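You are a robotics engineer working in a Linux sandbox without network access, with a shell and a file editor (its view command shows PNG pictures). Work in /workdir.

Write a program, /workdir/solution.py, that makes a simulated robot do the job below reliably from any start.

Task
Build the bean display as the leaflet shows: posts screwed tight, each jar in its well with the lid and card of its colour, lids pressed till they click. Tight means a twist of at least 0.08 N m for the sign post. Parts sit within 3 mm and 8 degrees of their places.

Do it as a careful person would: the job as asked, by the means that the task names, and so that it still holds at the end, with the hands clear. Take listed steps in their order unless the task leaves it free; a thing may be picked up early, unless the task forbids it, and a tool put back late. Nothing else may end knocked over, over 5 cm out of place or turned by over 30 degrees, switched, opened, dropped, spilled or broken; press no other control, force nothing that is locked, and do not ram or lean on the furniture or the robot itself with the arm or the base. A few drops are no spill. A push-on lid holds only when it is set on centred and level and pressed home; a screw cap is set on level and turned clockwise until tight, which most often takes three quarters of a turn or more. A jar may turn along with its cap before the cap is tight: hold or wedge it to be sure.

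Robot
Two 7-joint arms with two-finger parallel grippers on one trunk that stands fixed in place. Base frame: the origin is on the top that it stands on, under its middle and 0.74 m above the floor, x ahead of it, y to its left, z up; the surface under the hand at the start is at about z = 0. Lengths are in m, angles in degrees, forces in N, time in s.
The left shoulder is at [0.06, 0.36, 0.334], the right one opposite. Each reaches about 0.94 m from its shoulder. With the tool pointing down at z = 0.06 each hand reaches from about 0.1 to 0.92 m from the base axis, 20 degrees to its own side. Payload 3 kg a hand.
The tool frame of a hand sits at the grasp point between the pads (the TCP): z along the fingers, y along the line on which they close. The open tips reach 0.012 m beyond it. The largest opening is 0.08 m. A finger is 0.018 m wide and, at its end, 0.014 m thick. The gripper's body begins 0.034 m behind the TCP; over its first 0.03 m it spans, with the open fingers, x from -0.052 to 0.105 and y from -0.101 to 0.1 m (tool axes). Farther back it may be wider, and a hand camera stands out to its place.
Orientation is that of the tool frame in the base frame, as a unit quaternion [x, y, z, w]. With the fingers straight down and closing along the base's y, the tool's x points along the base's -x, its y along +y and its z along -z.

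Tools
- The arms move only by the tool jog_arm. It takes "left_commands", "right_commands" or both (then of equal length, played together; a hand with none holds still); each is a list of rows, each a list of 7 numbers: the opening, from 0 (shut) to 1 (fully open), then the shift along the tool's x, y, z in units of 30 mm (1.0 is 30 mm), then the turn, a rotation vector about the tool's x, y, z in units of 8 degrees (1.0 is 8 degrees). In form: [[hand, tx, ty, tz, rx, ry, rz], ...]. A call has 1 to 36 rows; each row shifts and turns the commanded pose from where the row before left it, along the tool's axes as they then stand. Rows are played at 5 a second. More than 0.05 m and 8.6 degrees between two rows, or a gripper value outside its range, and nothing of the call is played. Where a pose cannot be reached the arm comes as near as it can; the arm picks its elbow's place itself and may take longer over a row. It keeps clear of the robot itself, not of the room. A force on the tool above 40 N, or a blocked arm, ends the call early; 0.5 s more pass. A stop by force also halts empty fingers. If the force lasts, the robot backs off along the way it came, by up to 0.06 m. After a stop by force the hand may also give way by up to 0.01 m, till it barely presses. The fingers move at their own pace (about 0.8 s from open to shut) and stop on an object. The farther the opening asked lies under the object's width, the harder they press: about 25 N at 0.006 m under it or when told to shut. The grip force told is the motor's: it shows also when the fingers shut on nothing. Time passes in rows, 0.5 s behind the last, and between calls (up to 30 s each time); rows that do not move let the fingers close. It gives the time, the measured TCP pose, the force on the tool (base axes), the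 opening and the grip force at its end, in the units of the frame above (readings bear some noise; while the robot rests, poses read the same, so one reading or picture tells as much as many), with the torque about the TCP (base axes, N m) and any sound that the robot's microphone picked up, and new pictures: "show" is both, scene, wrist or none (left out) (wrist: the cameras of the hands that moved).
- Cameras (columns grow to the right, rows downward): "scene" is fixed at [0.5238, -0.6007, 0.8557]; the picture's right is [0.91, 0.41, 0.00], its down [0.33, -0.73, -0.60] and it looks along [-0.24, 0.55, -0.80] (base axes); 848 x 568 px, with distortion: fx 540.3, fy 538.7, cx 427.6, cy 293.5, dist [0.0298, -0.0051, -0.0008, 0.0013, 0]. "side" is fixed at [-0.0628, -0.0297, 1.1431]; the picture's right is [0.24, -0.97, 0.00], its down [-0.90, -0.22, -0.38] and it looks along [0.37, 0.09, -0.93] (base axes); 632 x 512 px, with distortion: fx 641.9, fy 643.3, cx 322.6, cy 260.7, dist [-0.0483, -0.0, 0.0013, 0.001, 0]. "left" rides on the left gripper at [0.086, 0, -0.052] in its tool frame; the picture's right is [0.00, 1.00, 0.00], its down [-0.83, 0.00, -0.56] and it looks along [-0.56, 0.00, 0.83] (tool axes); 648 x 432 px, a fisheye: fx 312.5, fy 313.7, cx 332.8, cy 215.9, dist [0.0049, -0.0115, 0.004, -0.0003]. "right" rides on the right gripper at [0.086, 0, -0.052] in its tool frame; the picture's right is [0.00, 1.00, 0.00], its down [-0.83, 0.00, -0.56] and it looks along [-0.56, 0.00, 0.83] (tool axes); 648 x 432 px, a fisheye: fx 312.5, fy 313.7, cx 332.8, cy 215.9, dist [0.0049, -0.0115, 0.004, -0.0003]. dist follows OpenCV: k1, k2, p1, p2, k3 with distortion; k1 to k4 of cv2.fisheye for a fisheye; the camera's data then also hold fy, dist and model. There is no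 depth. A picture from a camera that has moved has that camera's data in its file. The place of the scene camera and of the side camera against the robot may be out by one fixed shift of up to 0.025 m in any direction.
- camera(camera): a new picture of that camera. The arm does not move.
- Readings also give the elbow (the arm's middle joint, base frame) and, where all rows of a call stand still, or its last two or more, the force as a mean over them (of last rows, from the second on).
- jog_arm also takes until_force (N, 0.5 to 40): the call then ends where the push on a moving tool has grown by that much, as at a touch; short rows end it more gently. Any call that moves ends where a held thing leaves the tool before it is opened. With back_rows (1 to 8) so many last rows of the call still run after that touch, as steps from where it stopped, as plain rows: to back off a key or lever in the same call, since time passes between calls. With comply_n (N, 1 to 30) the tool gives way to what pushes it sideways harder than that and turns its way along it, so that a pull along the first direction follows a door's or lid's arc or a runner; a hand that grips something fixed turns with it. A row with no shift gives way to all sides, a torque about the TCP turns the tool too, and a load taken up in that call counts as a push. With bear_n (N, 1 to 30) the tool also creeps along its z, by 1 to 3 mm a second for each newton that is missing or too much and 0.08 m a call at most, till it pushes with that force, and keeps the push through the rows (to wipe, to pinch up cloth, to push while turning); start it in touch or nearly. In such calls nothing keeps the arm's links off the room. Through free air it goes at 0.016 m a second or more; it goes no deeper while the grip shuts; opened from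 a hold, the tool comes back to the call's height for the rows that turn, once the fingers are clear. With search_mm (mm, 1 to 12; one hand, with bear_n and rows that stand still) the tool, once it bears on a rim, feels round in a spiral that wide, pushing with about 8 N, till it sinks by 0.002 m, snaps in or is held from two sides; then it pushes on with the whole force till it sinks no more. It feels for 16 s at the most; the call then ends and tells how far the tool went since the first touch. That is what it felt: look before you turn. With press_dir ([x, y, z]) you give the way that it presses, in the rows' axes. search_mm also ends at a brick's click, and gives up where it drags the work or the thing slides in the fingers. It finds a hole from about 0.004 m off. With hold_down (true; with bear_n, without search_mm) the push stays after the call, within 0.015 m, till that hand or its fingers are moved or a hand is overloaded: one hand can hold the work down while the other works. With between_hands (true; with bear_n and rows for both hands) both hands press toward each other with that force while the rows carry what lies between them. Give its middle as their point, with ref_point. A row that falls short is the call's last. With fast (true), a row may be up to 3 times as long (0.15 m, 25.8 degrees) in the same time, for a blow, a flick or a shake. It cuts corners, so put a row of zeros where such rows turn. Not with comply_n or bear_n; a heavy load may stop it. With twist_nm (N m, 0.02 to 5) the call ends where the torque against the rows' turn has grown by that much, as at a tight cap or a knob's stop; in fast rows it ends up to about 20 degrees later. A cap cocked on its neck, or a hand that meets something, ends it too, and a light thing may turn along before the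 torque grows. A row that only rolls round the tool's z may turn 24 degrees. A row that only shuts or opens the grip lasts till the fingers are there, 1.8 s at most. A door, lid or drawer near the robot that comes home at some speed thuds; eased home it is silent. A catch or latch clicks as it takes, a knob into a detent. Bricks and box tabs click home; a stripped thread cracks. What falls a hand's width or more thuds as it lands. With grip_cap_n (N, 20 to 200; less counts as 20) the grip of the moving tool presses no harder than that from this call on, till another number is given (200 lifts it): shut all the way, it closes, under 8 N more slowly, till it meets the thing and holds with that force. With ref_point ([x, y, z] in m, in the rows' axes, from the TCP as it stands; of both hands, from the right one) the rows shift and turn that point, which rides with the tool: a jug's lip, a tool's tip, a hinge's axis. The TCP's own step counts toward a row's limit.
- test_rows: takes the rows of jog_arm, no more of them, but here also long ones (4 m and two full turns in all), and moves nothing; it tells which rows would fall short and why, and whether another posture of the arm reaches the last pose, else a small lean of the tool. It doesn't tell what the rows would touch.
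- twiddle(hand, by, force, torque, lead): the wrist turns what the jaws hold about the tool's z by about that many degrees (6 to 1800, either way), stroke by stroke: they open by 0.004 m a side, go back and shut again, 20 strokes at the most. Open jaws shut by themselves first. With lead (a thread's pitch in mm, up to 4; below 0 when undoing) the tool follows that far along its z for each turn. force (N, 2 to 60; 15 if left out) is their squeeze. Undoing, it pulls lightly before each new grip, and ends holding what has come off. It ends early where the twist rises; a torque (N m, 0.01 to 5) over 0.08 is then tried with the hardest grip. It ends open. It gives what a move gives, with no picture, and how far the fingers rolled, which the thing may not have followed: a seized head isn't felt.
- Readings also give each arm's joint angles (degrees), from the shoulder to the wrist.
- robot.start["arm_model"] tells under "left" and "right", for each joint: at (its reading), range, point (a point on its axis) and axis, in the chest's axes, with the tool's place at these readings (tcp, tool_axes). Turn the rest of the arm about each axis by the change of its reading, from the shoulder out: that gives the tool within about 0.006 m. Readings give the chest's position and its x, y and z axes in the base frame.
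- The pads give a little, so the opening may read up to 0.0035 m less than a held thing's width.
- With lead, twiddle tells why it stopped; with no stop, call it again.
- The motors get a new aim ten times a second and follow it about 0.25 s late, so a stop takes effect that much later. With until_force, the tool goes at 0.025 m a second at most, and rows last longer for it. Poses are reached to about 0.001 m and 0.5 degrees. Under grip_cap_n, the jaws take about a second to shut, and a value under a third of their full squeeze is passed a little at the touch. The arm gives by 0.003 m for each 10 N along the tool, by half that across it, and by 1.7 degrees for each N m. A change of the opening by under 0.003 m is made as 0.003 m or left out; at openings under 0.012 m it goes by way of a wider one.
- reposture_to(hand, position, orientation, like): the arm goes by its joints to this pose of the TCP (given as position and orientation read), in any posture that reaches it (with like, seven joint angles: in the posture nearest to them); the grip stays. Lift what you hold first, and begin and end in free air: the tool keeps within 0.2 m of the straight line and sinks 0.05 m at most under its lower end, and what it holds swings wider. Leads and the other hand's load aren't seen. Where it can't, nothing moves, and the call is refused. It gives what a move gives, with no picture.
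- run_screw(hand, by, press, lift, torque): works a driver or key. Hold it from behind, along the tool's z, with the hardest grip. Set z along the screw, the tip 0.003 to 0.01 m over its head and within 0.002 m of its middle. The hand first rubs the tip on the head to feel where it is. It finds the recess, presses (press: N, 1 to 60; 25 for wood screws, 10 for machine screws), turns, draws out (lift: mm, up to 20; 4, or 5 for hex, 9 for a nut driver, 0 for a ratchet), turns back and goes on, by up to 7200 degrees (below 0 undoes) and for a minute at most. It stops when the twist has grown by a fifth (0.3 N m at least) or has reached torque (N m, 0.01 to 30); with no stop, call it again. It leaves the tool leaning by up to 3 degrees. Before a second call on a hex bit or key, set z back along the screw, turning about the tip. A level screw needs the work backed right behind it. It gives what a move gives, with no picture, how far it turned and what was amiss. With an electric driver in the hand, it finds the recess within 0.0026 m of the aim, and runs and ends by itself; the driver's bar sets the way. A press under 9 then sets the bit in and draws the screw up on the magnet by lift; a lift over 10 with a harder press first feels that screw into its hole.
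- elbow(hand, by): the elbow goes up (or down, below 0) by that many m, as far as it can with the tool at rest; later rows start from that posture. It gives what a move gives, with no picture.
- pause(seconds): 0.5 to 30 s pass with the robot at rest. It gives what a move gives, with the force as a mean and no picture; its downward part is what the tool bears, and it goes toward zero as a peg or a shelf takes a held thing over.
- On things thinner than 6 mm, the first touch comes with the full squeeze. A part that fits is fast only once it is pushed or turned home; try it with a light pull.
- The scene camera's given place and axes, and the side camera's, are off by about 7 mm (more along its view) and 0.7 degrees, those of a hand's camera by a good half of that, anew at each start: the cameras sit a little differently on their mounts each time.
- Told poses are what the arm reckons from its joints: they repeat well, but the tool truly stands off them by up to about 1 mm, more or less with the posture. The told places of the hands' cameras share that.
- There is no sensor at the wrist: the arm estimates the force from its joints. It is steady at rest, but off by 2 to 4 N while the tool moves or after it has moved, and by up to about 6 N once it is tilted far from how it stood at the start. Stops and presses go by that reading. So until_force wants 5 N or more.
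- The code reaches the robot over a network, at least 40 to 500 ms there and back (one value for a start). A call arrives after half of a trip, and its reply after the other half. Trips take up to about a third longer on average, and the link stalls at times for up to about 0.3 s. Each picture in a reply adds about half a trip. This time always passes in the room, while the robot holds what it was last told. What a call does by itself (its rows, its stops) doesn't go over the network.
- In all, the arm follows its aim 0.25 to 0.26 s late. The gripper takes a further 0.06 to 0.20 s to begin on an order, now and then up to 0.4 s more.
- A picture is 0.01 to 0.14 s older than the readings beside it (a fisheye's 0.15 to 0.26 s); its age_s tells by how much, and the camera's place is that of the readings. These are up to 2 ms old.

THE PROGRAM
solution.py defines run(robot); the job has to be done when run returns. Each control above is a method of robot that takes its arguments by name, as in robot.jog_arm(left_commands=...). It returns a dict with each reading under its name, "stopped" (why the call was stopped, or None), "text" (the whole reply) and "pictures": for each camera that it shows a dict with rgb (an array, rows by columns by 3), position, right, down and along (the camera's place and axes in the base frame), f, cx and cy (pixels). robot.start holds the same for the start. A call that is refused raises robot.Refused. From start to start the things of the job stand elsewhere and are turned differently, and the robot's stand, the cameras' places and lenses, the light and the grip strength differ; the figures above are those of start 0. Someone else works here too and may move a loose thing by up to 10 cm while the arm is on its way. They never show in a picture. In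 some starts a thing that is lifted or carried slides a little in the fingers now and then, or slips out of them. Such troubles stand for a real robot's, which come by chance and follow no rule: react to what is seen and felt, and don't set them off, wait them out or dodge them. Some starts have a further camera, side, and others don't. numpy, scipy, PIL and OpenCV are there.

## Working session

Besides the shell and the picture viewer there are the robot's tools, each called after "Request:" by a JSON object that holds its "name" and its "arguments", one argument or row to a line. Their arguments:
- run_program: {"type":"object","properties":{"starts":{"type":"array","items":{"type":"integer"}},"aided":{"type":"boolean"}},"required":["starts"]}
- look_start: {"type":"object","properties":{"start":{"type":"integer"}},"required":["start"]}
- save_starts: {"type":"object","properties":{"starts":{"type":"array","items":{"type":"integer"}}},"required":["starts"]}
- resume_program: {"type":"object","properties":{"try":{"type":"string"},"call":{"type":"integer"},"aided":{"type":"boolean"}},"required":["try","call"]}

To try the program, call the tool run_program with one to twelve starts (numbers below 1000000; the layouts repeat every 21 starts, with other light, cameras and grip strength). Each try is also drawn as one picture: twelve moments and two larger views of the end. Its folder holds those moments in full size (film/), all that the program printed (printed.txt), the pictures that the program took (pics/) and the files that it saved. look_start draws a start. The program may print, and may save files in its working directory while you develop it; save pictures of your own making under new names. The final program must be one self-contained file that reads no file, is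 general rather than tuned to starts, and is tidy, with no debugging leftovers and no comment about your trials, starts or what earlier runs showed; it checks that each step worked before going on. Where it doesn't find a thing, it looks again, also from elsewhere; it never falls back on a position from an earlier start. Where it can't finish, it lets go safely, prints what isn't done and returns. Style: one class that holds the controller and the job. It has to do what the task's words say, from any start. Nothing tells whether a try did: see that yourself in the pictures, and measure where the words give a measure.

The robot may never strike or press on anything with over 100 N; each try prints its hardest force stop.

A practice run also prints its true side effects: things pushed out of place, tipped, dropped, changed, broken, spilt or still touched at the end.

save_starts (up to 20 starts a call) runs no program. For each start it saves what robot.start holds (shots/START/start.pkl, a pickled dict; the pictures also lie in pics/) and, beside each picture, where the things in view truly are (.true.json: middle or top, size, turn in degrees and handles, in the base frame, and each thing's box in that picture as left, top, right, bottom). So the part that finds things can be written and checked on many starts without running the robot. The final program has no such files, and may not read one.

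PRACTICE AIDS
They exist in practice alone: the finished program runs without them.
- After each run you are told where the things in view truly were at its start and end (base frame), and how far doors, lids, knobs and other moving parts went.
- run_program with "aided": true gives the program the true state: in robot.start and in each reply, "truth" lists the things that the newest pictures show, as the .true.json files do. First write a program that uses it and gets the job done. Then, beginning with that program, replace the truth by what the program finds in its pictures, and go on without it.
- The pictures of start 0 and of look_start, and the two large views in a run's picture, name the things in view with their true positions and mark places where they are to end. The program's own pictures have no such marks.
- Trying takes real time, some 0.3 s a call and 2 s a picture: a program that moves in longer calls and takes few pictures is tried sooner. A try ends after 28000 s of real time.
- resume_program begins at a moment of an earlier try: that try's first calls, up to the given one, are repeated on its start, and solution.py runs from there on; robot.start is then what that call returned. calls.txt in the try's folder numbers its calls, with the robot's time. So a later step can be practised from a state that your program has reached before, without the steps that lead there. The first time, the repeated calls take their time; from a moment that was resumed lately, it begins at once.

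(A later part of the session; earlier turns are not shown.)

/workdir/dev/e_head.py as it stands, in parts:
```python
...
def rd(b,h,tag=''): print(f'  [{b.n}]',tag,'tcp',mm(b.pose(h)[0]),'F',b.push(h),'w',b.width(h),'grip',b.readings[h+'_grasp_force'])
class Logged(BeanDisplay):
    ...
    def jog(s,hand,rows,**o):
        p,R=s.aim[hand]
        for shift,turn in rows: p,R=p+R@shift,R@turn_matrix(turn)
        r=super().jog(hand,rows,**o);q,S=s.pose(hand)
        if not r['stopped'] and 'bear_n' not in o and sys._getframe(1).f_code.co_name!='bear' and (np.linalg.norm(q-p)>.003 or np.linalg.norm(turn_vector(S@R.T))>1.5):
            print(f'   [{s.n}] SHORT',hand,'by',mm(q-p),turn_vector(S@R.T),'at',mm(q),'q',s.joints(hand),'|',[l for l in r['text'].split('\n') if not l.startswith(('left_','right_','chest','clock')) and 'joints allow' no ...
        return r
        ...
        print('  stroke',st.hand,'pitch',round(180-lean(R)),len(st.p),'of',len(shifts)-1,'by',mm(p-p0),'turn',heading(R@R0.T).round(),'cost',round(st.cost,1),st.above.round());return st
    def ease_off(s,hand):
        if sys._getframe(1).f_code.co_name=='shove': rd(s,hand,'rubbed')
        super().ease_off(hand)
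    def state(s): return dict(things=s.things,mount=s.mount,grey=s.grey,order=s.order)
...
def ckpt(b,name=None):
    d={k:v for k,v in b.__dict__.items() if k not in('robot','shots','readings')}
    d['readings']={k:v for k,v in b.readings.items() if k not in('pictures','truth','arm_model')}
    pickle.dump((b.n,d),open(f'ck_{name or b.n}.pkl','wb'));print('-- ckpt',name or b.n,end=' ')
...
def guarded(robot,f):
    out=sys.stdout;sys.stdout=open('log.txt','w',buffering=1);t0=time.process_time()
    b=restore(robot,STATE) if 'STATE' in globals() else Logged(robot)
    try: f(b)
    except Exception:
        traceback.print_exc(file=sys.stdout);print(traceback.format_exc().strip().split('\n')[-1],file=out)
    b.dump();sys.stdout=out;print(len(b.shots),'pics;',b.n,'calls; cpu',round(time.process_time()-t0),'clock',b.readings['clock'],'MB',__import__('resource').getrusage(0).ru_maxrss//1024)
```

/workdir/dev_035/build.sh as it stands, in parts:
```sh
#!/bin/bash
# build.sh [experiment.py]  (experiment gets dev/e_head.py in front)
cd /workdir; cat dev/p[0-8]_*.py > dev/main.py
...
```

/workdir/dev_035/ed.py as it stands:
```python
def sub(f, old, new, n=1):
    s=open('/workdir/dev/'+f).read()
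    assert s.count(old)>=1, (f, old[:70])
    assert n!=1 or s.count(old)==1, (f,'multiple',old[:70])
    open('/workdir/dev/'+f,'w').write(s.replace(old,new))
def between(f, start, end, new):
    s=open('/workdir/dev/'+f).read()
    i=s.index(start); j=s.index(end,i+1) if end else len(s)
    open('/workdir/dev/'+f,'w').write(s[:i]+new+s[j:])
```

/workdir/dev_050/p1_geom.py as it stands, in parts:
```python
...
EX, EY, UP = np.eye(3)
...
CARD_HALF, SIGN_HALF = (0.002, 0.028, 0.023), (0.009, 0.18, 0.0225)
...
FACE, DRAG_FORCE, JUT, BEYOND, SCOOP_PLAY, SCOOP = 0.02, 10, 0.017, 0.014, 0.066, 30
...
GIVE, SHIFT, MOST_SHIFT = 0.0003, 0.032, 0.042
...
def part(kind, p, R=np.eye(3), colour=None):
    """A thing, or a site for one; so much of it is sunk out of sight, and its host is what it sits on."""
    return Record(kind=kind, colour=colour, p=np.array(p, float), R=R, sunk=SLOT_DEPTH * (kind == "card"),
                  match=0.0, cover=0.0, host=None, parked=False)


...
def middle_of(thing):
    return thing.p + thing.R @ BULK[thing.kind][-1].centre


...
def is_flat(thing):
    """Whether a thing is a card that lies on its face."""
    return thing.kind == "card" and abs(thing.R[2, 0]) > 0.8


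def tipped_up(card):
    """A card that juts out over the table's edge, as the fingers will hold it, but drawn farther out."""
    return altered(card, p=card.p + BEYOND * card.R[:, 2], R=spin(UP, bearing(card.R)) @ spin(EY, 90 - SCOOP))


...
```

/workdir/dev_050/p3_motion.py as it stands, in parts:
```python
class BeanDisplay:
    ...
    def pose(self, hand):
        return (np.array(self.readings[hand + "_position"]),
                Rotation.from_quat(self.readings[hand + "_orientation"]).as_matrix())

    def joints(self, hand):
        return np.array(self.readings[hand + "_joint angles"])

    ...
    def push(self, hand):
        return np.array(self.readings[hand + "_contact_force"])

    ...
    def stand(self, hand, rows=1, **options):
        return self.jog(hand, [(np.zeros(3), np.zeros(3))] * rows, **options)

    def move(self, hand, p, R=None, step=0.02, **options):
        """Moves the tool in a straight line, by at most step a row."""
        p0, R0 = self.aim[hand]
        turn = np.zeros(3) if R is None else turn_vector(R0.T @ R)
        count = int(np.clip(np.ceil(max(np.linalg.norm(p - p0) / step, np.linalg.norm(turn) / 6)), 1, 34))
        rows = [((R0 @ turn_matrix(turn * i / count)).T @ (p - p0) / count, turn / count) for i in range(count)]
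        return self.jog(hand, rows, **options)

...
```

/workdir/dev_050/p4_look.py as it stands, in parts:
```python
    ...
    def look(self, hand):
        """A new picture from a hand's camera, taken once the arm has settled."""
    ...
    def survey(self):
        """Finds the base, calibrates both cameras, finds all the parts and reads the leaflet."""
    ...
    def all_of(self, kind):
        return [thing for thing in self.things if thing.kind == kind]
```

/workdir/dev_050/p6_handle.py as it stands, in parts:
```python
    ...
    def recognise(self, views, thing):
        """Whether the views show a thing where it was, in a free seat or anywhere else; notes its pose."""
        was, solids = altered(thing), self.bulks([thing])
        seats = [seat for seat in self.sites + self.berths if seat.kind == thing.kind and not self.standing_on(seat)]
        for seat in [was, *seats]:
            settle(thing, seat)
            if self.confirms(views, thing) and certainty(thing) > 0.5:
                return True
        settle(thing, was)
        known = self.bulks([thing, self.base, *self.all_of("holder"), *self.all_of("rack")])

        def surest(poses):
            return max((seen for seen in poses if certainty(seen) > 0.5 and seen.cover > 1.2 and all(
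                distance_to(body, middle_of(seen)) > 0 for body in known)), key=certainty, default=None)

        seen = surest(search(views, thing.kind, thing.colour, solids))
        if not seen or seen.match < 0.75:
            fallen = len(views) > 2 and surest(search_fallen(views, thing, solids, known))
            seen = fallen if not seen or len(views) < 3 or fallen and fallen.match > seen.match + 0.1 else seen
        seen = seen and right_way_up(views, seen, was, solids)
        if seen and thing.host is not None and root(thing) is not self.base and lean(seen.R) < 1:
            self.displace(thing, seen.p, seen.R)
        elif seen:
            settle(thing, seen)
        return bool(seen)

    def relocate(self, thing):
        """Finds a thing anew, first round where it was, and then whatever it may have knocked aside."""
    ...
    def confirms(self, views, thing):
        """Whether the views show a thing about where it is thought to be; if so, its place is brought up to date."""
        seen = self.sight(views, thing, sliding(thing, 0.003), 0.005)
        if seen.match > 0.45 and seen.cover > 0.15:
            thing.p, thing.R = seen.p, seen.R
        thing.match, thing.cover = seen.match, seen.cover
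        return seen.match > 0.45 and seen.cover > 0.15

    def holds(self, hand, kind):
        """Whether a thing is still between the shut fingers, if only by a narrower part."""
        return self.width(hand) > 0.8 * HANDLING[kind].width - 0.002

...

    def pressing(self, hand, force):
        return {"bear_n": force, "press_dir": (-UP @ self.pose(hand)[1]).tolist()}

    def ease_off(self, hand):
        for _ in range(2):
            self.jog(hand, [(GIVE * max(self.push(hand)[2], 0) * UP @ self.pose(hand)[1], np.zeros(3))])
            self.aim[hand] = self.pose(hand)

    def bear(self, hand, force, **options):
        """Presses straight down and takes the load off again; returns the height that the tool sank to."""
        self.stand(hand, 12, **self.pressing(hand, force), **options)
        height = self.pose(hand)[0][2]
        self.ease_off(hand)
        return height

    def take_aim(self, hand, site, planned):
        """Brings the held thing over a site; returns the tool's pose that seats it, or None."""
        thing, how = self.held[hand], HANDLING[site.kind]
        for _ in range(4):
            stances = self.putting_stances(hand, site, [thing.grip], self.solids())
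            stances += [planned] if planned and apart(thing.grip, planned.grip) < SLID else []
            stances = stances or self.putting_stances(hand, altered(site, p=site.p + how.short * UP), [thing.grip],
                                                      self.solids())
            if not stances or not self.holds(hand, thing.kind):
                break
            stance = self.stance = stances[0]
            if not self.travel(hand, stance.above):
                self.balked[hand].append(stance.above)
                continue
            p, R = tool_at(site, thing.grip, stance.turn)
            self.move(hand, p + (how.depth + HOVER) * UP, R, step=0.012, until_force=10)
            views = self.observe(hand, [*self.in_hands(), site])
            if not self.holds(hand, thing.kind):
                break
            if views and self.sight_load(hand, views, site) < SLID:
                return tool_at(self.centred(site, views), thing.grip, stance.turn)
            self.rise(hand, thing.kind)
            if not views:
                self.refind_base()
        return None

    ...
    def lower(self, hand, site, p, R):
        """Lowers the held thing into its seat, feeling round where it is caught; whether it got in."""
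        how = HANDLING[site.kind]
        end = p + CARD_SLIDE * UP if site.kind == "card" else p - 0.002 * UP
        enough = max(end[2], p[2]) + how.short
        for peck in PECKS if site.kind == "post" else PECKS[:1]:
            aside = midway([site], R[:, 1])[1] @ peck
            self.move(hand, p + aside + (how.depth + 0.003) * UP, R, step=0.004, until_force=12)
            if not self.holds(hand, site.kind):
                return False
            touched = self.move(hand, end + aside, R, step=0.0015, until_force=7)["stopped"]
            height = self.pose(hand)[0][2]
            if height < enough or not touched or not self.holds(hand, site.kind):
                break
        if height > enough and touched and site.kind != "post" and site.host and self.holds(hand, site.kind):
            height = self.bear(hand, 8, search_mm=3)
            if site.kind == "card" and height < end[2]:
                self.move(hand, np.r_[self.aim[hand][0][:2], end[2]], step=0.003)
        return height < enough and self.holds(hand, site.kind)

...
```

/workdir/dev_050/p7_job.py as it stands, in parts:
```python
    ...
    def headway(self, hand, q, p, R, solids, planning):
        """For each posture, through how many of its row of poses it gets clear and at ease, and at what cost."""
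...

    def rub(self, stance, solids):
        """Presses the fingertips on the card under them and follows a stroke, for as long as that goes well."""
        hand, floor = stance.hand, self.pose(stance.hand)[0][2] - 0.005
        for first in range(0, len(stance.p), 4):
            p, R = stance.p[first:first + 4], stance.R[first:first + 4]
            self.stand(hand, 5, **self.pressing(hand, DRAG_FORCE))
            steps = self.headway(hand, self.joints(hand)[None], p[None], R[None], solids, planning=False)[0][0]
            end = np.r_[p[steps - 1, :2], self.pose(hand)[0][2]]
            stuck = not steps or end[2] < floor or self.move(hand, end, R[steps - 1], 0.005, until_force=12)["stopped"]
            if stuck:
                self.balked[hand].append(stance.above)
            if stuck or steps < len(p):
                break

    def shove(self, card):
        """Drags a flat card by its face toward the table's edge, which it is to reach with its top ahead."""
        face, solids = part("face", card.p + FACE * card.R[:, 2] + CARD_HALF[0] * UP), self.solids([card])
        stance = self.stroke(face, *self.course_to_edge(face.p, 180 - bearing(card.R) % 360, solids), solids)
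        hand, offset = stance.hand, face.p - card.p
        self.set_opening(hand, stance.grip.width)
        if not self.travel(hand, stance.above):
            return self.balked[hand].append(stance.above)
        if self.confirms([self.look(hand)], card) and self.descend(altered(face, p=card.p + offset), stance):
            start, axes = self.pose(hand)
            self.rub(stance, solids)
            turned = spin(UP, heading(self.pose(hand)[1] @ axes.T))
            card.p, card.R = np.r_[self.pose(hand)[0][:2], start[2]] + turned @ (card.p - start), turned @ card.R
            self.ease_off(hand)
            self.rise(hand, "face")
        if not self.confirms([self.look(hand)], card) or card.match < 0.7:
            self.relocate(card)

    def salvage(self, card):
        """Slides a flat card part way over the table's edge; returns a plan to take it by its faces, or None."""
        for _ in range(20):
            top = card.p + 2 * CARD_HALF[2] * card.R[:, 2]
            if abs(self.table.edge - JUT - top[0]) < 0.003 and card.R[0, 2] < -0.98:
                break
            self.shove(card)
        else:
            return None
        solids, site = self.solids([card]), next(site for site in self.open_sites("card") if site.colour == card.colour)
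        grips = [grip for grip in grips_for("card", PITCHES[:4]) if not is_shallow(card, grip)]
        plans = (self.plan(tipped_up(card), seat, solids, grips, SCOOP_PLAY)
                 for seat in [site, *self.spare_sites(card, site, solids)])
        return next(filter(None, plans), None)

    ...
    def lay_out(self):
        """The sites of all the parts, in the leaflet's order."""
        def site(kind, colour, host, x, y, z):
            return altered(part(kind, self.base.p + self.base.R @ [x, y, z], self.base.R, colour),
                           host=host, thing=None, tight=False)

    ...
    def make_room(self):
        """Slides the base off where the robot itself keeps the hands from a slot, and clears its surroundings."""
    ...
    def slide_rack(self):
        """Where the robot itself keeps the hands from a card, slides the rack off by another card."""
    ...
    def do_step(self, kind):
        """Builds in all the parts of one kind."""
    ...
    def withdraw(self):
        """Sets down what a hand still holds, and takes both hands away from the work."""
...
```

```bash
cd /workdir && cat dev/p5_plan.py; grep -n "def search_fallen" -A48 dev/p2_vision.py
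```

```text
    # ------------------------------------------------------------------------------------ planning

    def distaste(self, hand, q):
        """The added cost of postures that are like those from which the hand has failed."""
        return sum(6 * np.exp(-((q - tried) ** 2).sum(1) / 40 ** 2) for tried in self.balked[hand])

    def stances(self, hand, thing, grips, play, solids):
        """For each of some equally wide grips, the easiest way, if any, for a hand to come straight down to a thing."""
        how, arm = HANDLING[thing.kind], self.arms[hand]
        p, R = (np.concatenate(column) for column in zip(*(tool_at(thing, grip, how.turns) for grip in grips)))
        rise = (how.depth + RISE) * UP
        balls = hand_balls(hand, max(grips[0].width + play, NARROWEST))
        lowest = (R[:, 2] @ balls[:, :3].T - balls[:, 3]).min(1) + p[:, 2]
        clear, cost = np.flatnonzero((lowest > 0) | (p[:, 0] < self.table.edge)), np.zeros(len(p))
        centres = balls[:, :3] @ np.swapaxes(R[clear], 1, 2) + p[clear, None]
        near = [body for body in solids + FEET if distance_to(body, p[0]) < 0.25]
        for body in sorted(near, key=lambda body: distance_to(body, p[0])):
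            gap = np.min([gap_to([body], centres + share * rise, balls[:, 3], 0.02)
                          for share in (0, 0.15, 0.4, 0.7, 1)], 0)
            cost[clear] += 3 * (1 - gap / 0.02) ** 4 * (body is not self.table)
            clear, centres = clear[gap > 0.001], centres[gap > 0.001]
            if not len(clear):
                return []
        p, R = p[clear], R[clear]
        above, effort = self.postures_for(hand, p + rise, R, solids)
        below, reached = solve_arm(arm, above, p, R, 12, ease=False)
        reached &= self.arm_gap(hand, below, solids, False) > 0
        middle = middle_of(thing)
        unseen = hidden(middle, p + rise + R @ CAMERA_AT, [body for body in near if distance_to(body, middle) > 0.005])
        cost = (cost[clear] + np.where(reached, (effort + strain(arm, below)) / 2, np.inf) + unseen
                + np.linalg.norm(above - self.joints(hand), axis=1) / 500 + self.distaste(hand, above))
        best = {clear[i] // len(how.turns): i for i in np.argsort(-cost) if np.isfinite(cost[i])}
        return [Record(hand=hand, grip=grips[number], turn=how.turns[clear[i] % len(how.turns)], above=above[i],
                       below=below[i], play=play, cost=cost[i]) for number, i in best.items()]

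    def putting_stances(self, hand, site, grips, solids):
        released = altered(site, p=site.p + CARD_SLIDE * (site.kind == "card") * UP)
        return self.stances(hand, released, grips, RELEASE_PLAY, solids)

    def plan(self, thing, site, solids, choice=None, play=None):
        """The best stance from which to take a thing so that it can also be put on a site, or None."""
        play, plans = play or APPROACH_PLAY / (1 + (root(thing) is self.base)), []
        for grips in batches(choice or grips_for(thing.kind) + (rescue_grips(thing.kind) if is_fallen(thing) else [])):
            for hand in HANDS if all(plan.cost > 2 * min(grips[0].cost, 2.5) + 2 for plan in plans) else ():
                takes = self.stances(hand, thing, grips, play, solids + bulk_of(thing))
                puts = takes and self.putting_stances(hand, site, [take.grip for take in takes], solids)
                plans += [altered(take, cost=take.grip.cost + take.cost + put.cost, site=site, put=put)
                          for take in takes for put in puts if put.grip is take.grip]
        return min(plans, key=lambda plan: plan.cost + 2 * is_shallow(thing, plan.grip), default=None)

    def easiest_stance(self, thing, grips, solids):
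        """The best stance of either hand from which to grip a thing where it is, or None."""
        stances = [stance for hand in HANDS
                   for stance in self.stances(hand, thing, grips, APPROACH_PLAY, solids + bulk_of(thing))]
        return min(stances, key=lambda stance: stance.cost + stance.grip.cost, default=None)

    def standing_on(self, site):
        return [thing for thing in self.all_of(site.kind) if np.linalg.norm(thing.p - site.p) < 0.012]

    def open_spots(self, thing, R, solids, count):
        """The roomiest sites on the table for a thing that is turned so."""
        spots = np.mgrid[0.12:0.56:0.02, -0.48:0.49:0.02, :1].reshape(3, -1).T + self.base.p * EY
        balls, pattern = balls_of(thing.kind), laid(thing, np.zeros(3), R)
        room = gap_to(solids[1:] + FEET, spots[:, None] + pattern.p + balls[:, :3] @ R.T, balls[:, 3], 0.09)
        chosen = []
        for i in np.argsort(0.1 * np.linalg.norm(spots - [0.38, self.base.p[1], 0], axis=1) - room):
            if room[i] > 0.015 and len(chosen) < count and all(np.linalg.norm(spots[i] - p) > 0.1 for p in chosen):
                chosen.append(spots[i])
        return [part(thing.kind, p + pattern.p, R, thing.colour) for p in chosen]

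    def spare_sites(self, thing, site, solids, lying=False):
        """Where a thing can be put down meanwhile: a card or a post in a free seat, others on open table.

        The sites on which it would lie, if it may, come last.
        """
        if thing.kind in ("card", "post"):
            spares = [altered(other) for other in self.sites + self.berths
                      if other.kind == thing.kind and other is not site and not self.standing_on(other)]
        else:
            spares = self.open_spots(thing, midway([thing], thing.R[:, 1])[1], solids, 5)
        for turn in (0, 180, 90, 270, 45, 225, 135, 315) if lying and thing.kind != "card" else ():
            spares += self.open_spots(thing, spin(UP, turn) @ spin(EY, 90), solids, 2)
        return spares

    def relay(self, thing, site, solids, later, limit=np.inf, lying=False):
        """A plan that takes a thing to a spare site from which, among the later solids, it can go on."""
        for spare in self.spare_sites(thing, site, solids + later[1:], lying):
            plan = self.plan(thing, spare, solids)
            onward = plan and plan.cost < limit and (
                self.plan(spare, site, later) or is_fallen(spare) and self.relay(spare, site, later, later))
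            if onward and onward.cost < limit:
                return plan
        return None
408:def search_fallen(views, thing, solids, known):
409-    """The poses, in any attitude, that the views agree on for a thing."""
410-    def tumbled(near, guess, error):
411-        freedom = pivoting(guess, middle_of(guess), error * np.eye(3), 1000 * error * np.eye(3))
412-        return fit(near, guess, freedom, error, solids)
413-
414-    if thing.kind == "sign":
415-        rough = find_bar(views, "sign", "dark", SIGN_HALF[:0:-1], 2 * SIGN_HALF[0])
416-        points = [rough.p + SIGN_HALF[0] * UP + shift * rough.R[:, 0] for shift in (0, 0.01, -0.01)]
417-        turns = [rough.R @ spin(EY, tip) for tip in (70, 90, 110)]
418-    else:
419-        points, turns = crossings(views, thing, known), attitudes(thing.kind)
420-    for point in points:
421-        near = nearest_views(views, point, 6)
422-        guesses = [guess for guess in (centred_at(thing, np.maximum(point, [-1, -1, 0.002]), R) for R in turns)
423-                   if (OUTLINES[thing.kind].point @ guess.R[2]).min() + guess.p[2] > -0.016]
424-        coarse = sorted((tumbled(near[:3], guess, 0.013) for guess in guesses), key=support)
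425-        seen = max((tumbled(near, guess, 0.006) for guess in coarse[-6:]), key=support)
426-        if thing.kind not in ("card", "sign"):
427-            seen.R = spin(UP, bearing(seen.R)) @ spin(EY, lean(seen.R))
428-        upward = max(np.vstack([np.eye(3), -np.eye(3)]), key=seen.R[2].dot)
429-        flat = laid(seen, middle_of(seen), levelled(seen.R, upward))
430-        flat = max((fit(near, altered(flat, p=flat.p + floor * UP), sliding(flat, 0.005), 0.005, solids)
431-                    for floor in (0, HOLDER_TOP, BASE_TOP)), key=support)
432-        yield flat if flat.match > seen.match - 0.1 else seen
433-
434-
435-def openness(views, thing, solids):
436-    """How much the views speak for a thing's open end being where its pose has it; zero if no end shows."""
437-    (heights, radius), vote = ENDS[thing.kind], 0.0
438-    spokes = np.linspace(0.5, 1, 7)[:, None, None] * radius * (spin(UP, range(0, 360, 20)) @ EX)
439-    for view, (sign, height) in itertools.product(views, zip((1, -1), heights)):
440-        centre = thing.p + height * thing.R[:, 2]
441-        points, toward = centre + spokes @ thing.R.T, view.p - centre
442-        pixels = project(view, points)
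443-        if (unit(centre - middle_of(thing)) @ unit(toward) > 0.35 and np.linalg.norm(toward) < 0.4
444-                and in_frame(view, pixels).all() and not hidden(view.p, points[-1], view.solids + solids).any()):
445-            light = sample(view.rgb, pixels).sum(2) + 15
446-            vote += sign * np.log(0.01 + np.median(np.ptp(light, axis=0)) / light.mean() / UNEVEN)
447-    return vote
448-
449-
450-def lettering(views, card, solids):
451-    """How much the views speak for a card's name being at the top of its pose; zero if no face shows."""
452-    band, vote = np.moveaxis(np.mgrid[:1, -0.018:0.018:0.001, 0.005:0.016:0.001], 0, -1)[0], 0.0
453-    for view in views:
454-        facing = unit(view.p - middle_of(card)) @ card.R[:, 0]
455-        middle = middle_of(card) + np.sign(facing) * CARD_HALF[0] * card.R[:, 0]
456-        points = (middle + np.array([band, -band]) @ card.R.T).reshape(2, -1, 3)
```

```bash
cd /workdir && cat dev/ed.py; grep -n "is_flat" dev/p*.py dev/e_*.py dev/ksim.py; cat dev/e_cards.py dev/e_flat.py dev/e_mix.py dev/res.sh; cat dev/fake.py | head -60; grep -n "def certainty" -A4 dev/p2_vision.py; grep -n "def right_way_up" -A18 dev/p2_vision.py
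```

```text
def sub(f, old, new, n=1):
    s=open('/workdir/dev/'+f).read()
    assert s.count(old)>=1, (f, old[:70])
    assert n!=1 or s.count(old)==1, (f,'multiple',old[:70])
    open('/workdir/dev/'+f,'w').write(s.replace(old,new))
def between(f, start, end, new):
    s=open('/workdir/dev/'+f).read()
    i=s.index(start); j=s.index(end,i+1) if end else len(s)
    open('/workdir/dev/'+f,'w').write(s[:i]+new+s[j:])
dev/p1_geom.py:296:def is_flat(thing):
dev/p7_job.py:309:            flat = [card for card in self.all_of(kind) if is_flat(card)]
Logged.drops={'card':['hop','hop']}
def run(robot):
    def f(b):
        try:
            if not b.surveyed:
                b.survey();ckpt(b,'survey');print(b.order,[(mm(m[:3]),m[3:]) for m in b.mount.values()])
                for t in b.things: print(nm(t),mm(t.p),round(heading(t.R),1),round(t.match,2),round(t.cover,1))
            if not b.sites: b.lay_out()
            if b.open_sites('post'): b.make_room()
            b.assemble()
            ckpt(b,'end');print('DONE')
        finally:
            b.withdraw()
    guarded(robot,f)
def run(robot):
    def f(b):
        b.do_step('card');b.withdraw()
    guarded(robot,f)
def run(robot):
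    rng=np.random.default_rng(int(robot.start['pictures']['scene']['f']*10) if 'pictures' in robot.start and 'scene' in robot.start['pictures'] else 0)
    def f(b):
        try:
            if not b.surveyed:
                b.drops={k:[str(rng.choice(['rise','hop']))] for k in('post','jar','lid','finial')};print(b.drops)
                b.survey();ckpt(b,'survey');print(b.order,[(mm(m[:3]),m[3:]) for m in b.mount.values()])
                for t in b.things: print(nm(t),mm(t.p),round(heading(t.R),1),round(t.match,2),round(t.cover,1))
            if not b.sites: b.lay_out()
            if b.open_sites('post'): b.make_room()
            for k in('post','jar','lid','sign','finial'):
                if k in('sign','finial') and b.open_sites('post') or k=='finial' and b.open_sites('sign'): continue
                if k=='lid': b.sites=[s for s in b.sites if s.kind!='lid' or s.host.thing]
                try: b.do_step(k)
                except RuntimeError as e: print('STEP FAILED',k,e);b.withdraw()
            ckpt(b,'end');print('DONE')
        finally:
            b.withdraw()
    guarded(robot,f)
#!/bin/bash
# res.sh run ckptname exp.py : builds solution.py with the checkpoint embedded
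cd /workdir; dev/build.sh $3
python3 - <<P
import base64,zlib,pickle
raw=open('runs/$1/ck_$2.pkl','rb').read()
open('solution.py','a').write('\nSTATE=%r\n'%base64.b64encode(zlib.compress(raw)).decode())
print('resume at call',pickle.loads(raw)[0])
P
from off import *
class Fake:
    class Refused(Exception): pass
    def __init__(s,st):
        s.start=pickle.load(open(f'/workdir/shots/{st}/start.pkl','rb'))
def world(st):
    b=BeanDisplay(Fake(st));T=truths(st)
    sg=[t for t in T if t[0]=='sign'][0][2]
    b.base=part('base',[0.255 if sg[0]>.34 else .205,0.03-0.05*round((0.03-sg[1])/.05),0]);b.things=[b.base]
    lids=list(COLOURS)
    for k,c,p,yaw in T:
        if k=='post':
            d=spin(UP,yaw)@EX
            b.things+=[part('post',np.r_[p[:2],.018]),part('post',np.r_[p[:2],.018]+.06*d)]
        elif k=='lid': b.things.append(part(k,p*[1,1,0],colour=lids.pop()))
        elif k=='card': b.things.append(part(k,np.r_[p[:2],.005],spin(UP,yaw+90),c))
        elif k=='sign': b.things.append(part(k,p*[1,1,0],spin(UP,yaw+90)))
        else: b.things.append(part(k,p*[1,1,0],colour=c))
    posts, cards = b.all_of("post"), b.all_of("card")
    b.things += [part("holder", *midway(posts, posts[0].p - posts[1].p)),part("rack", *midway(cards, sum(card.R[:, 1] for card in cards))),part('leaflet',[b.base.p[0]+.245,b.base.p[1],0])]
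    for t in posts: t.host=b.all_of('holder')[0]
    for t in cards: t.host=b.all_of('rack')[0]
    b.surveyed=True;b.order=list(COLOURS)
    return b,T
def steps(b):
    for t,y in zip(b.all_of('post'),(HOLE_Y,-HOLE_Y)): yield t,b.site('post',None,HOLE_X,y,BASE_TOP)
    for k,x,z in (('jar',WELL_X,BASE_TOP-WELL_DEPTH),('lid',WELL_X,BASE_TOP-WELL_DEPTH+JAR_HEIGHT-LID_DEPTH),('card',SLOT_X,BASE_TOP-SLOT_DEPTH)):
        for c,y in zip(b.order,STATIONS): yield [t for t in b.all_of(k) if t.colour==c][0],b.site(k,c,x,y,z)
    yield b.all_of('sign')[0],b.site('sign',None,HOLE_X,0,BASE_TOP+WOOD)
    for t,y in zip(b.all_of('finial'),(HOLE_Y,-HOLE_Y)): yield t,b.site('finial',None,HOLE_X,y,BASE_TOP+WOOD+PIN-FINIAL_DEPTH)
def pitch_of(g): return round(np.degrees(np.arcsin(-g.R[0,2])))

def state(run,name):
    n,d=pickle.load(open(f'/workdir/runs/{run}/ck_{name}.pkl','rb'))
    b=BeanDisplay.__new__(BeanDisplay);b.__dict__.update(d);b.random=np.random.default_rng(0);return b
def one(b,k,c): return [t for t in b.all_of(k) if t.colour==c][0]
241:def certainty(thing):
242-    return thing.match * thing.cover / (thing.cover + 0.3)
243-
244-
245-def support(thing):
466:def right_way_up(views, seen, was, solids):
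467-    """A fitted pose, turned over if its outline was taken end for end; None while that cannot be told.
468-
469-    A sign topples away from where it was, and a card that leans mostly has its top up.
470-    """
471-    if seen.kind in ENDS:
472-        vote = openness(views, seen, solids)
473-    elif seen.kind == "card":
474-        vote = lettering(views, seen, solids) + round(2 * seen.R[2, 2])
475-    elif seen.kind == "sign" and is_fallen(seen):
476-        vote = seen.R[:2, 2] @ (middle_of(seen) - was.p)[:2] + 1e-9
477-    else:
478-        vote = 1
479-    return seen if vote > 0 else centred_at(seen, middle_of(seen), seen.R @ spin(EY, 180)) if vote else None
```

```bash
cd /workdir/dev && python3 - <<'E'
from ed import *
between('p1_geom.py','def is_flat(thing):','def tipped_up','''def is_propped(thing):
    """Whether a thing is on none of its sides, and so must lean on another."""
    return np.abs(thing.R[2]).max() < np.cos(np.radians(8))


''')
sub('p6_handle.py',"for seat in [was, *seats]:","for seat in seats if is_propped(was) else [was, *seats]:")
sub('p6_handle.py','''        if height > enough and touched and site.kind != "post" and site.host and self.holds(hand, site.kind):
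''','''        on_rim = touched and enough < height < p[2] + how.depth + 0.004
        if on_rim and site.kind != "post" and site.host and self.holds(hand, site.kind):
''')
sub('p7_job.py','''    def rub(self, stance, solids):
        """Presses the fingertips on the card under them and follows a stroke, for as long as that goes well."""
        hand, floor = stance.hand, self.pose(stance.hand)[0][2] - 0.005
''','''    def rub(self, stance, face, solids):
        """Presses the fingertips on the face under them and follows a stroke, till they stick or sink off it."""
        hand, floor = stance.hand, self.pose(stance.hand)[0][2] - face.p[2] - 0.001
''')
sub('p7_job.py','''            stuck = not steps or end[2] < floor or self.move(hand, end, R[steps - 1], 0.005, until_force=12)["stopped"]
''','''            stuck = not steps or end[2] < floor or self.move(hand, end, R[steps - 1], 0.002, until_force=12)["stopped"]
            floor = max(floor, end[2] - 0.003)
''')
sub('p7_job.py','''        """Drags a flat card by its face toward the table's edge, which it is to reach with its top ahead."""
        face, solids = part("face", card.p + FACE * card.R[:, 2] + CARD_HALF[0] * UP), self.solids([card])
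''','''        """Drags a fallen card by its face toward the table's edge, which it is to reach with its top ahead."""
        highest, solids = middle_of(card)[2] + np.abs(card.R[2]) @ CARD_HALF, self.solids([card])
        face = part("face", np.r_[(card.p + FACE * card.R[:, 2])[:2], highest])
''')
sub('p7_job.py',"self.rub(stance, solids)","self.rub(stance, face, solids)")
sub('p7_job.py',"        if not self.confirms([self.look(hand)], card) or card.match < 0.7:","        if is_propped(card) or not self.confirms([self.look(hand)], card) or card.match < 0.7:")
sub('p7_job.py','''        """Slides a flat card part way over the table's edge; returns a plan to take it by its faces, or None."""
        for _ in range(20):
''','''        """Slides a fallen card part way over the table's edge; returns a plan to take it by its faces, or None."""
        self.relocate(card)
        for _ in range(25):
''')
sub('p7_job.py','''            flat = [card for card in self.all_of(kind) if is_flat(card)]
            if flat and not plan:
                thing, plan = flat[0], self.salvage(flat[0])
''','''            fallen = next(filter(is_fallen, self.all_of(kind)), None)
            if kind == "card" and fallen and not plan:
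                thing, plan = fallen, self.salvage(fallen)
''')
E
cd ..; awk 'length>120 {print FILENAME": "FNR}' dev/p[0-9]_*.py; dev/res.sh 049_start110 590 dev/e_flat.py
```

```text
resume at call 590
```

Request:
{"name": "resume_program", "arguments": {
  "try": "049_start110",
  "call": 590,
  "aided": true
}}

```text
start 110: the program ran to its end; ended at 2300 s after 313 calls; force stops 3, the hardest at 52 N; side effects: none; picture: runs/051_start110/film.png
truly, at the start (base frame, m): house blend jar middle [0.113, 0.106, 0.031], turned 15.0 degrees; house blend card middle [0.328, -0.49, 0.028], turned -91.0 degrees; highland coffee jar middle [0.238, 0.091, 0.031], turned 140.0 degrees; highland coffee card middle [0.329, -0.41, 0.028], turned -91.0 degrees; filter coffee jar middle [0.421, -0.105, 0.031], turned 0.0 degrees; filter coffee card middle [0.384, -0.491, 0.028], turned -91.0 degrees; valley coffee jar middle [0.267, 0.244, 0.031], turned 79.0 degrees; valley coffee card middle [0.385, -0.411, 0.028], turned -91.0 degrees; brass finial middle [0.461, 0.111, 0.013], turned 179.0 degrees; brass finial middle [0.093, -0.103, 0.013], turned -45.0 degrees; header sign middle [0.354, -0.161, 0.023], turned -91.0 degrees; jar lid middle [0.274, -0.603, 0.008], turned -99.0 degrees; jar lid middle [0.445, -0.003, 0.008], turned 51.0 degrees; jar lid middle [0.112, -0.225, 0.008], turned -66.0 degrees; jar lid middle [0.451, -0.282, 0.008], turned -21.0 degrees; sign post middle [0.398, 0.145, 0.09], turned -90.0 degrees
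truly, at the end (base frame, m): house blend jar middle [0.259, -0.02, 0.045], turned -51.0 degrees; house blend card middle [0.21, -0.021, 0.037], turned -89.0 degrees; highland coffee jar middle [0.261, -0.105, 0.045], turned 87.0 degrees; highland coffee card middle [0.21, -0.105, 0.037], turned 91.0 degrees; filter coffee jar middle [0.263, -0.188, 0.045], turned 9.0 degrees; filter coffee card middle [0.211, -0.189, 0.037], turned 90.0 degrees; valley coffee jar middle [0.264, -0.272, 0.045], turned -158.0 degrees; valley coffee card middle [0.212, -0.273, 0.037], turned -90.0 degrees; brass finial middle [0.461, 0.111, 0.013], turned 179.0 degrees; brass finial middle [0.093, -0.103, 0.013], turned -45.0 degrees; header sign middle [0.354, -0.161, 0.023], turned -91.0 degrees; jar lid middle [0.259, -0.02, 0.074], turned -155.0 degrees; jar lid middle [0.261, -0.105, 0.074], turned -98.0 degrees; jar lid middle [0.263, -0.188, 0.074], turned -54.0 degrees; jar lid middle [0.264, -0.272, 0.074], turned -65.0 degrees; sign post middle [0.303, -0.311, 0.1], turned -147.0 degrees
53 pics; 903 calls; cpu 94 clock 2299.9 MB 155
```

```bash
cd /workdir && cat > dev/cl.sh <<'E'
#!/bin/bash
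grep -v "confirms .* m0\.[0-3]\|track_base\|review\|^  File\|^    [a-z]" runs/$1/log.txt | sed 's/(the readings are from after the stop)//; s/jog_arm [a-z]* stopped in//; s/([a-z]* hand)://; s/the force on the tool//' | cut -c1-150
E
chmod +x dev/cl.sh; dev/cl.sh 051_start110 | head -110
```

```text
   RELOCATE red card
      #1 confirms red card m0.94 c2.00 d[-0.1 -0.2  0. ] r[-0.  -0.  -0.9]
   FOUND [-0.1 -0.2  0. ] lean 90.0 0.94
-- ckpt 598 SHOVE from [ 377.1 -325.4   28. ] 98.0 tilt 90.0 TRUE[-0.1 -0.6 -0. ]
  stroke right pitch 28 78 of 87 by [-326.5 -368.2    0. ] turn 82.0 cost -73.7 [ -4.  -1.   6. 152.  10.  56.  10.]
      #2 confirms red card m0.85 c1.00 d[ 0.7 -0.1  0. ] r[0.   0.   1.06]
   [606] SHORT right by [-2.2  0.5 -3.1] [ 0.14 -0.25  0.04] at [ 418.8 -326.1   67.8] q [ -3.5  14.5   5.6 144.4   9.1  48.1   9.4] | ['stops so far:
  [607] rubbed tcp [ 419.2 -327.1   51.9] F [-0.9 -0.6 -2.2] w 0.0163 grip 0.0
   RELOCATE red card
   FOUND [-19.3  -3.6 -26. ] lean 90.0 0.0
-- ckpt 617 SHOVE from [ 401.6 -327.4    2. ] 90.0 tilt 0.0 TRUE[-0.6 -0.6 -0. ]
  stroke right pitch 15 90 of 90 by [-440.7 -366.2    0. ] turn 90.0 cost -84.2 [ 22.   7.  -4. 159. 100.   4.  68.]
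      #7 confirms red card m0.98 c1.00 d[-0.8 -0.2  0. ] r[-0.    0.    0.12]
   [627]  row 2  FORCE [ 401.2 -331.    18.1] [-0.9 -1.4  4.2]
  [627] rubbed tcp [ 401.2 -331.    18.1] F [-0.9 -1.4  4.2] w 0.0163 grip 0.5
      #8 confirms red card m0.99 c1.00 d[-0.6 -0.4  0. ] r[ 0.   -0.   -0.01]
-- ckpt 631 SHOVE from [ 400.4 -327.8    2. ] 90.0 tilt 0.0 TRUE[ 0.6 -0.2 -0. ]
  stroke right pitch 15 89 of 90 by [-429.5 -365.8    0. ] turn 90.0 cost -70.3 [  22.    7.   -4.  159.  101.    4. -112.]
      #9 confirms red card m0.95 c0.75 d[0.5 1.3 0. ] r[ 0.   -0.   -1.46]
  [685] rubbed tcp [ -29.7 -696.5   18.2] F [3.6 0.4 7.4] w 0.0167 grip 0.8
      #10 confirms red card m0.92 c1.00 d[ 0.  -1.1  0. ] r[ 0.    0.   -2.48]
-- ckpt 689 SHOVE from [ -33.1 -696.2    2. ] 176.0 tilt 0.0 TRUE[ 0.1  0.2 -0. ]
  stroke right pitch 0 5 of 5 by [-48.9  -0.2   0. ] turn 4.0 cost -5.6 [-54.   7. -45. 164.  25.  12. -93.]
      #11 confirms red card m0.98 c1.00 d[ 0.8 -0.1  0. ] r[ 0.    0.   -0.07]
  [699] rubbed tcp [ -78.6 -697.3   16.1] F [ 3.2 -2.1  9.7] w 0.0163 grip 0.5
      #12 confirms red card m1.00 c1.00 d[-0.3  1.1  0. ] r[-0.  -0.   0.1]
-- ckpt 703 == red card [ -59.4 -695.4    2. ] -> [209.  -20.9  14. ] right pitch 0 grip [  0. -22.  44.] cost 6.5 t=1859 cpu=40
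      #13 confirms red card m1.00 c0.82 d[-0.5 -0.4  0. ] r[ 0.    0.   -0.39]
SCOOP from [ -82.8 -695.7    2. ] 180.0 TRUE[ 0.8 -0.3 -0. ]
      #15 take_aim v2 m0.91 c1.27 d[-0.4 -0.  -2.4] r0.6 lean0.8 TRUE[ 0.2  0.4 -1.2] t0
   [725]  row 4  FORCE [209.5 -42.1  73.9] [ 0.3 -0.4 -0.6]
   [726]  row 12  it sank and bears again, or is held from two sides [210.1 -43.4  60.9] [ 1.1 -1.4 -0.1]
       {'clock': 1905.4, 'the right tool went since the first touch': [0.0005, -0.001, -0.0126], 'stops so far': '1, the hardest at 52 N'}
   [728] bear 8 {'search_mm': 3} sank -13.0 went [  0.6  -1.2 -13. ] F [ 0.7 -1.7 -0.2]
   [729] lower True off [ 0.1 -0.9  7. ] F [ 0.2 -1.8 -2.4] w 0.003
      #17 seen_in v2 m0.70 c0.84 d[-0.   0.6 -0.2] r0.4 lean0.2 TRUE[ 0.5  0.1 -0.6] t1
      #19 finish v2 m0.84 c2.00 d[ 0.2  0.2 -0.3] r1.0 lean0.9 TRUE[ 0.3 -0.5  0.3] t0
      #19 <genexpr> red card m0.82 c2.00 d[0.1 0.  0. ] r[ 0.    0.   -0.29]
      #19 <genexpr> red card m0.68 c2.00 d[ 0.1 -0.1  0. ] r[ 0.    0.   -0.24]
   RELOCATE green card
   FOUND [2.5 1.7 2.7] lean 92.0 0.0
-- ckpt 746 SHOVE from [ 287.9 -510.    10.5] 90.0 tilt 17.0 TRUE[-0.9  0.  -0.5]
  stroke right pitch 28 44 of 44 by [-326.9 -183.3    0. ] turn 90.0 cost -38.9 [ -46.   -0.    8.  161.   14.   47. -170.]
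      #23 confirms green card m0.96 c1.00 d[-0.6  0.3  0. ] r[-0.   -0.   -0.06]
   [753] SHORT right by [ 0.5  0.3 -3.2] [-0.06  0.11  0.03] at [ 251.5 -556.    29.9] q [ -45.5   13.6   -1.8  158.    10.6   36.3 -177.4] | ['stops 
  [754] rubbed tcp [ 251.4 -555.9   16.8] F [-0.5  2.3 -1. ] w 0.0163 grip 0.0
   RELOCATE green card
   FOUND [32.  38.  -9.2] lean 90.0 0.0
-- ckpt 764 SHOVE from [ 283.8 -514.2    2. ] 89.0 tilt 0.0 TRUE[ 0.2  0.2 -0. ]
  stroke right pitch 28 43 of 43 by [-322.7 -179.1    0. ] turn 91.0 cost -35.2 [-114.   10.   71.  161.   -2.   43.   20.]
      #27 confirms green card m0.98 c0.70 d[ 0.2 -0.   0. ] r[-0.    0.   -0.06]
   [771]  row 3   passed its limit at 40 N  [ 283.8 -516.9   19.5] [ 0.3  0.9 -3.2]
  [773] rubbed tcp [ 241.1 -557.3   15. ] F [-2.6  2.8 12.2] w 0.0163 grip 0.0
   RELOCATE green card
   FOUND [41.3 38.3 -0. ] lean 90.0 0.0
-- ckpt 785 SHOVE from [ 282.4 -516.     2. ] 89.0 tilt 0.0 TRUE[-0.4 -0.  -0. ]
  stroke right pitch 28 35 of 43 by [-241.3 -177.4    0. ] turn 91.0 cost -27.0 [   9.    2.  -52.  164.   35.   40. -164.]
      #32 confirms green card m1.00 c1.00 d[-0.7  0.6  0. ] r[-0.    0.   -0.02]
   [793]  row 1  FORCE [ 281.4 -519.8   18.9] [-0.9  1.4  4. ]
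  [793] rubbed tcp [ 281.4 -519.8   18.9] F [-0.9  1.4  4. ] w 0.0163 grip 0.0
      #33 confirms green card m0.99 c1.00 d[0.1 1.2 0. ] r[ 0.   -0.    0.02]
-- ckpt 797 SHOVE from [ 281.7 -515.6    2. ] 89.0 tilt 0.0 TRUE[ 0.3 -1.4 -0. ]
  stroke right pitch 28 30 of 43 by [-190.6 -177.8    0. ] turn 91.0 cost -25.2 [-115.   10.   71.  161.   -2.   43. -160.]
      #34 confirms green card m1.00 c0.79 d[-0.6 -0.4  0. ] r[-0.    0.   -0.24]
   [805]  row 3   passed its limit at 40 N  [ 280.8 -518.8   19.2] [ 0.  -0.9 -0.7]
  [807] rubbed tcp [ 241.6 -557.    15.1] F [-2.   1.6  8.1] w 0.016 grip 0.0
   RELOCATE green card
   FOUND [37.  35.1  0. ] lean 90.0 0.0
-- ckpt 818 SHOVE from [ 278.8 -518.8    2. ] 88.0 tilt 0.0 TRUE[ 0.2 -0.2 -0. ]
  stroke right pitch 28 43 of 43 by [-317.7 -174.6    0. ] turn 92.0 cost -30.7 [-54.   2.  11. 162.  22.  42.  13.]
      #39 confirms green card m1.00 c0.80 d[0.3 0.1 0. ] r[-0.   -0.   -0.02]
  [845] rubbed tcp [ -37.6 -696.    18.9] F [ 6.1 -0.3 10.4] w 0.0163 grip 0.4
   [846] SHORT right by [-0.2  0.3 -3.1] [0.12 0.09 0.12] at [ -39.2 -696.    19. ] q [ -61.3   25.4  -41.5  151.  -106.8    9.1   -8.8] | ['stops so 
   RELOCATE green card
   FOUND [-6.6 -5.9  0. ] lean 90.0 0.0
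-- ckpt 855 SHOVE from [ -46.1 -694.2    2. ] 161.0 tilt 0.0 TRUE[ 0.1 -0.8 -0. ]
  stroke right pitch 0 6 of 6 by [-35.7  -1.2   0. ] turn 19.0 cost -6.5 [-47.   9. -52. 163.  33.  14. 109.]
      #44 confirms green card m0.99 c1.00 d[-0.4  0.6  0. ] r[-0.    0.   -0.06]
  [864] rubbed tcp [ -78.5 -696.9   16.3] F [ 3.8 -0.6 10. ] w 0.016 grip 0.1
      #45 confirms green card m0.96 c1.00 d[-0.8  0.3  0. ] r[-0.    0.   -0.07]
-- ckpt 868 == green card [ -59.1 -697.1    2. ] -> [ 210.1 -104.7   14. ] right pitch 15 grip [ 0. 22. 44.] cost 5.9 t=2231 cpu=91
      #46 confirms green card m0.98 c1.00 d[ 0.1 -0.4  0. ] r[-0.    0.   -0.04]
SCOOP from [ -82.  -697.4    2. ] 180.0 TRUE[ 0.   0.4 -0. ]
      #48 take_aim v2 m0.78 c1.61 d[-0.4 -0.3 -1.7] r0.0 lean0.1 TRUE[ 0.4 -0.5 -1.1] t3
   [892] lower True off [-0.2  0.2  6.7] F [ 1.3 -1.5  0.1] w 0.003
      #50 seen_in v2 m0.92 c1.18 d[ 0.3  0.1 -0.6] r0.1 lean0.2 TRUE[-0.3 -0.9 -0.2] t3
      #52 finish v2 m0.81 c2.00 d[ 0.3 -0.5  0.8] r0.8 lean0.8 TRUE[-0.2  0.2 -0.8] t0
      #52 <genexpr> green card m0.77 c2.00 d[ 0.4 -0.2  0. ] r[0.   0.   0.13]
      #52 <genexpr> green card m0.58 c2.00 d[ 0.4 -0.3  0. ] r[0.   0.   0.17]
```

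```bash
cd /workdir/dev && python3 - <<'E'
from ed import *
between('p6_handle.py','    def pressing(self, hand, force):','    def take_aim','''    def set_push(self, hand, force):
        """Goes up or down by as much as the arm gives, till the tool presses on what it touches with a force."""
        for _ in range(2):
            self.jog(hand, [(GIVE * (max(self.push(hand)[2], 0) - force) * UP @ self.pose(hand)[1], np.zeros(3))])
            self.aim[hand] = self.pose(hand)

    def bear(self, hand, force, **options):
        """Presses straight down and takes the load off again; returns the height that the tool sank to."""
        self.stand(hand, 12, bear_n=force, press_dir=(-UP @ self.pose(hand)[1]).tolist(), **options)
        height = self.pose(hand)[0][2]
        self.set_push(hand, 0)
        return height

''')
between('p7_job.py','    def rub(self, stance, face, solids):','    def shove','''    def rub(self, stance, face, solids):
        """Presses the fingertips on the face under them and follows a stroke, till they stick or sink off it."""
        hand, bare = stance.hand, self.pose(stance.hand)[0] - (face.p[2] + 0.001) * UP
        self.move(hand, bare - 0.002 * UP, step=0.0012, until_force=6)
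        floor = max(bare[2], self.pose(hand)[0][2] - 0.004)
        for first in range(0, len(stance.p), 4):
            p, R = stance.p[first:first + 4], stance.R[first:first + 4]
            self.set_push(hand, DRAG_FORCE)
            steps = self.headway(hand, self.joints(hand)[None], p[None], R[None], solids, planning=False)[0][0]
            end = np.r_[p[steps - 1, :2], self.pose(hand)[0][2]]
            stuck = not steps or end[2] < floor or self.move(hand, end, R[steps - 1], 0.003, until_force=12)["stopped"]
            if stuck:
                self.balked[hand].append(stance.above)
            if stuck or steps < len(p):
                break

''')
sub('p7_job.py','self.ease_off(hand)','self.set_push(hand, 0)')
sub('e_head.py','''    def ease_off(s,hand):
        if sys._getframe(1).f_code.co_name=='shove': rd(s,hand,'rubbed')
        super().ease_off(hand)''','''    def set_push(s,hand,force):
        if sys._getframe(1).f_code.co_name=='shove': rd(s,hand,'rubbed')
        super().set_push(hand,force)''')
sub('e_head.py',"sys._getframe(1).f_code.co_name!='bear'","sys._getframe(1).f_code.co_name!='set_push'")
E
cd ..; grep -n "ease_off\|pressing(" dev/p*.py dev/ksim.py; awk 'length>120 {print FILENAME": "FNR}' dev/p[0-9]_*.py; cat > dev/e_cardsonly.py <<'E'
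Logged.drops={'card':['hop','hop']}
def run(robot):
    def f(b):
        try:
            if not b.surveyed: b.survey();ckpt(b,'survey')
            if not b.sites: b.lay_out();b.make_room();b.slide_rack()
            b.do_step('card')
            ckpt(b,'end');print('DONE')
        finally:
            b.withdraw()
    guarded(robot,f)
E
dev/build.sh dev/e_cardsonly.py
```

```text
(no output)
```

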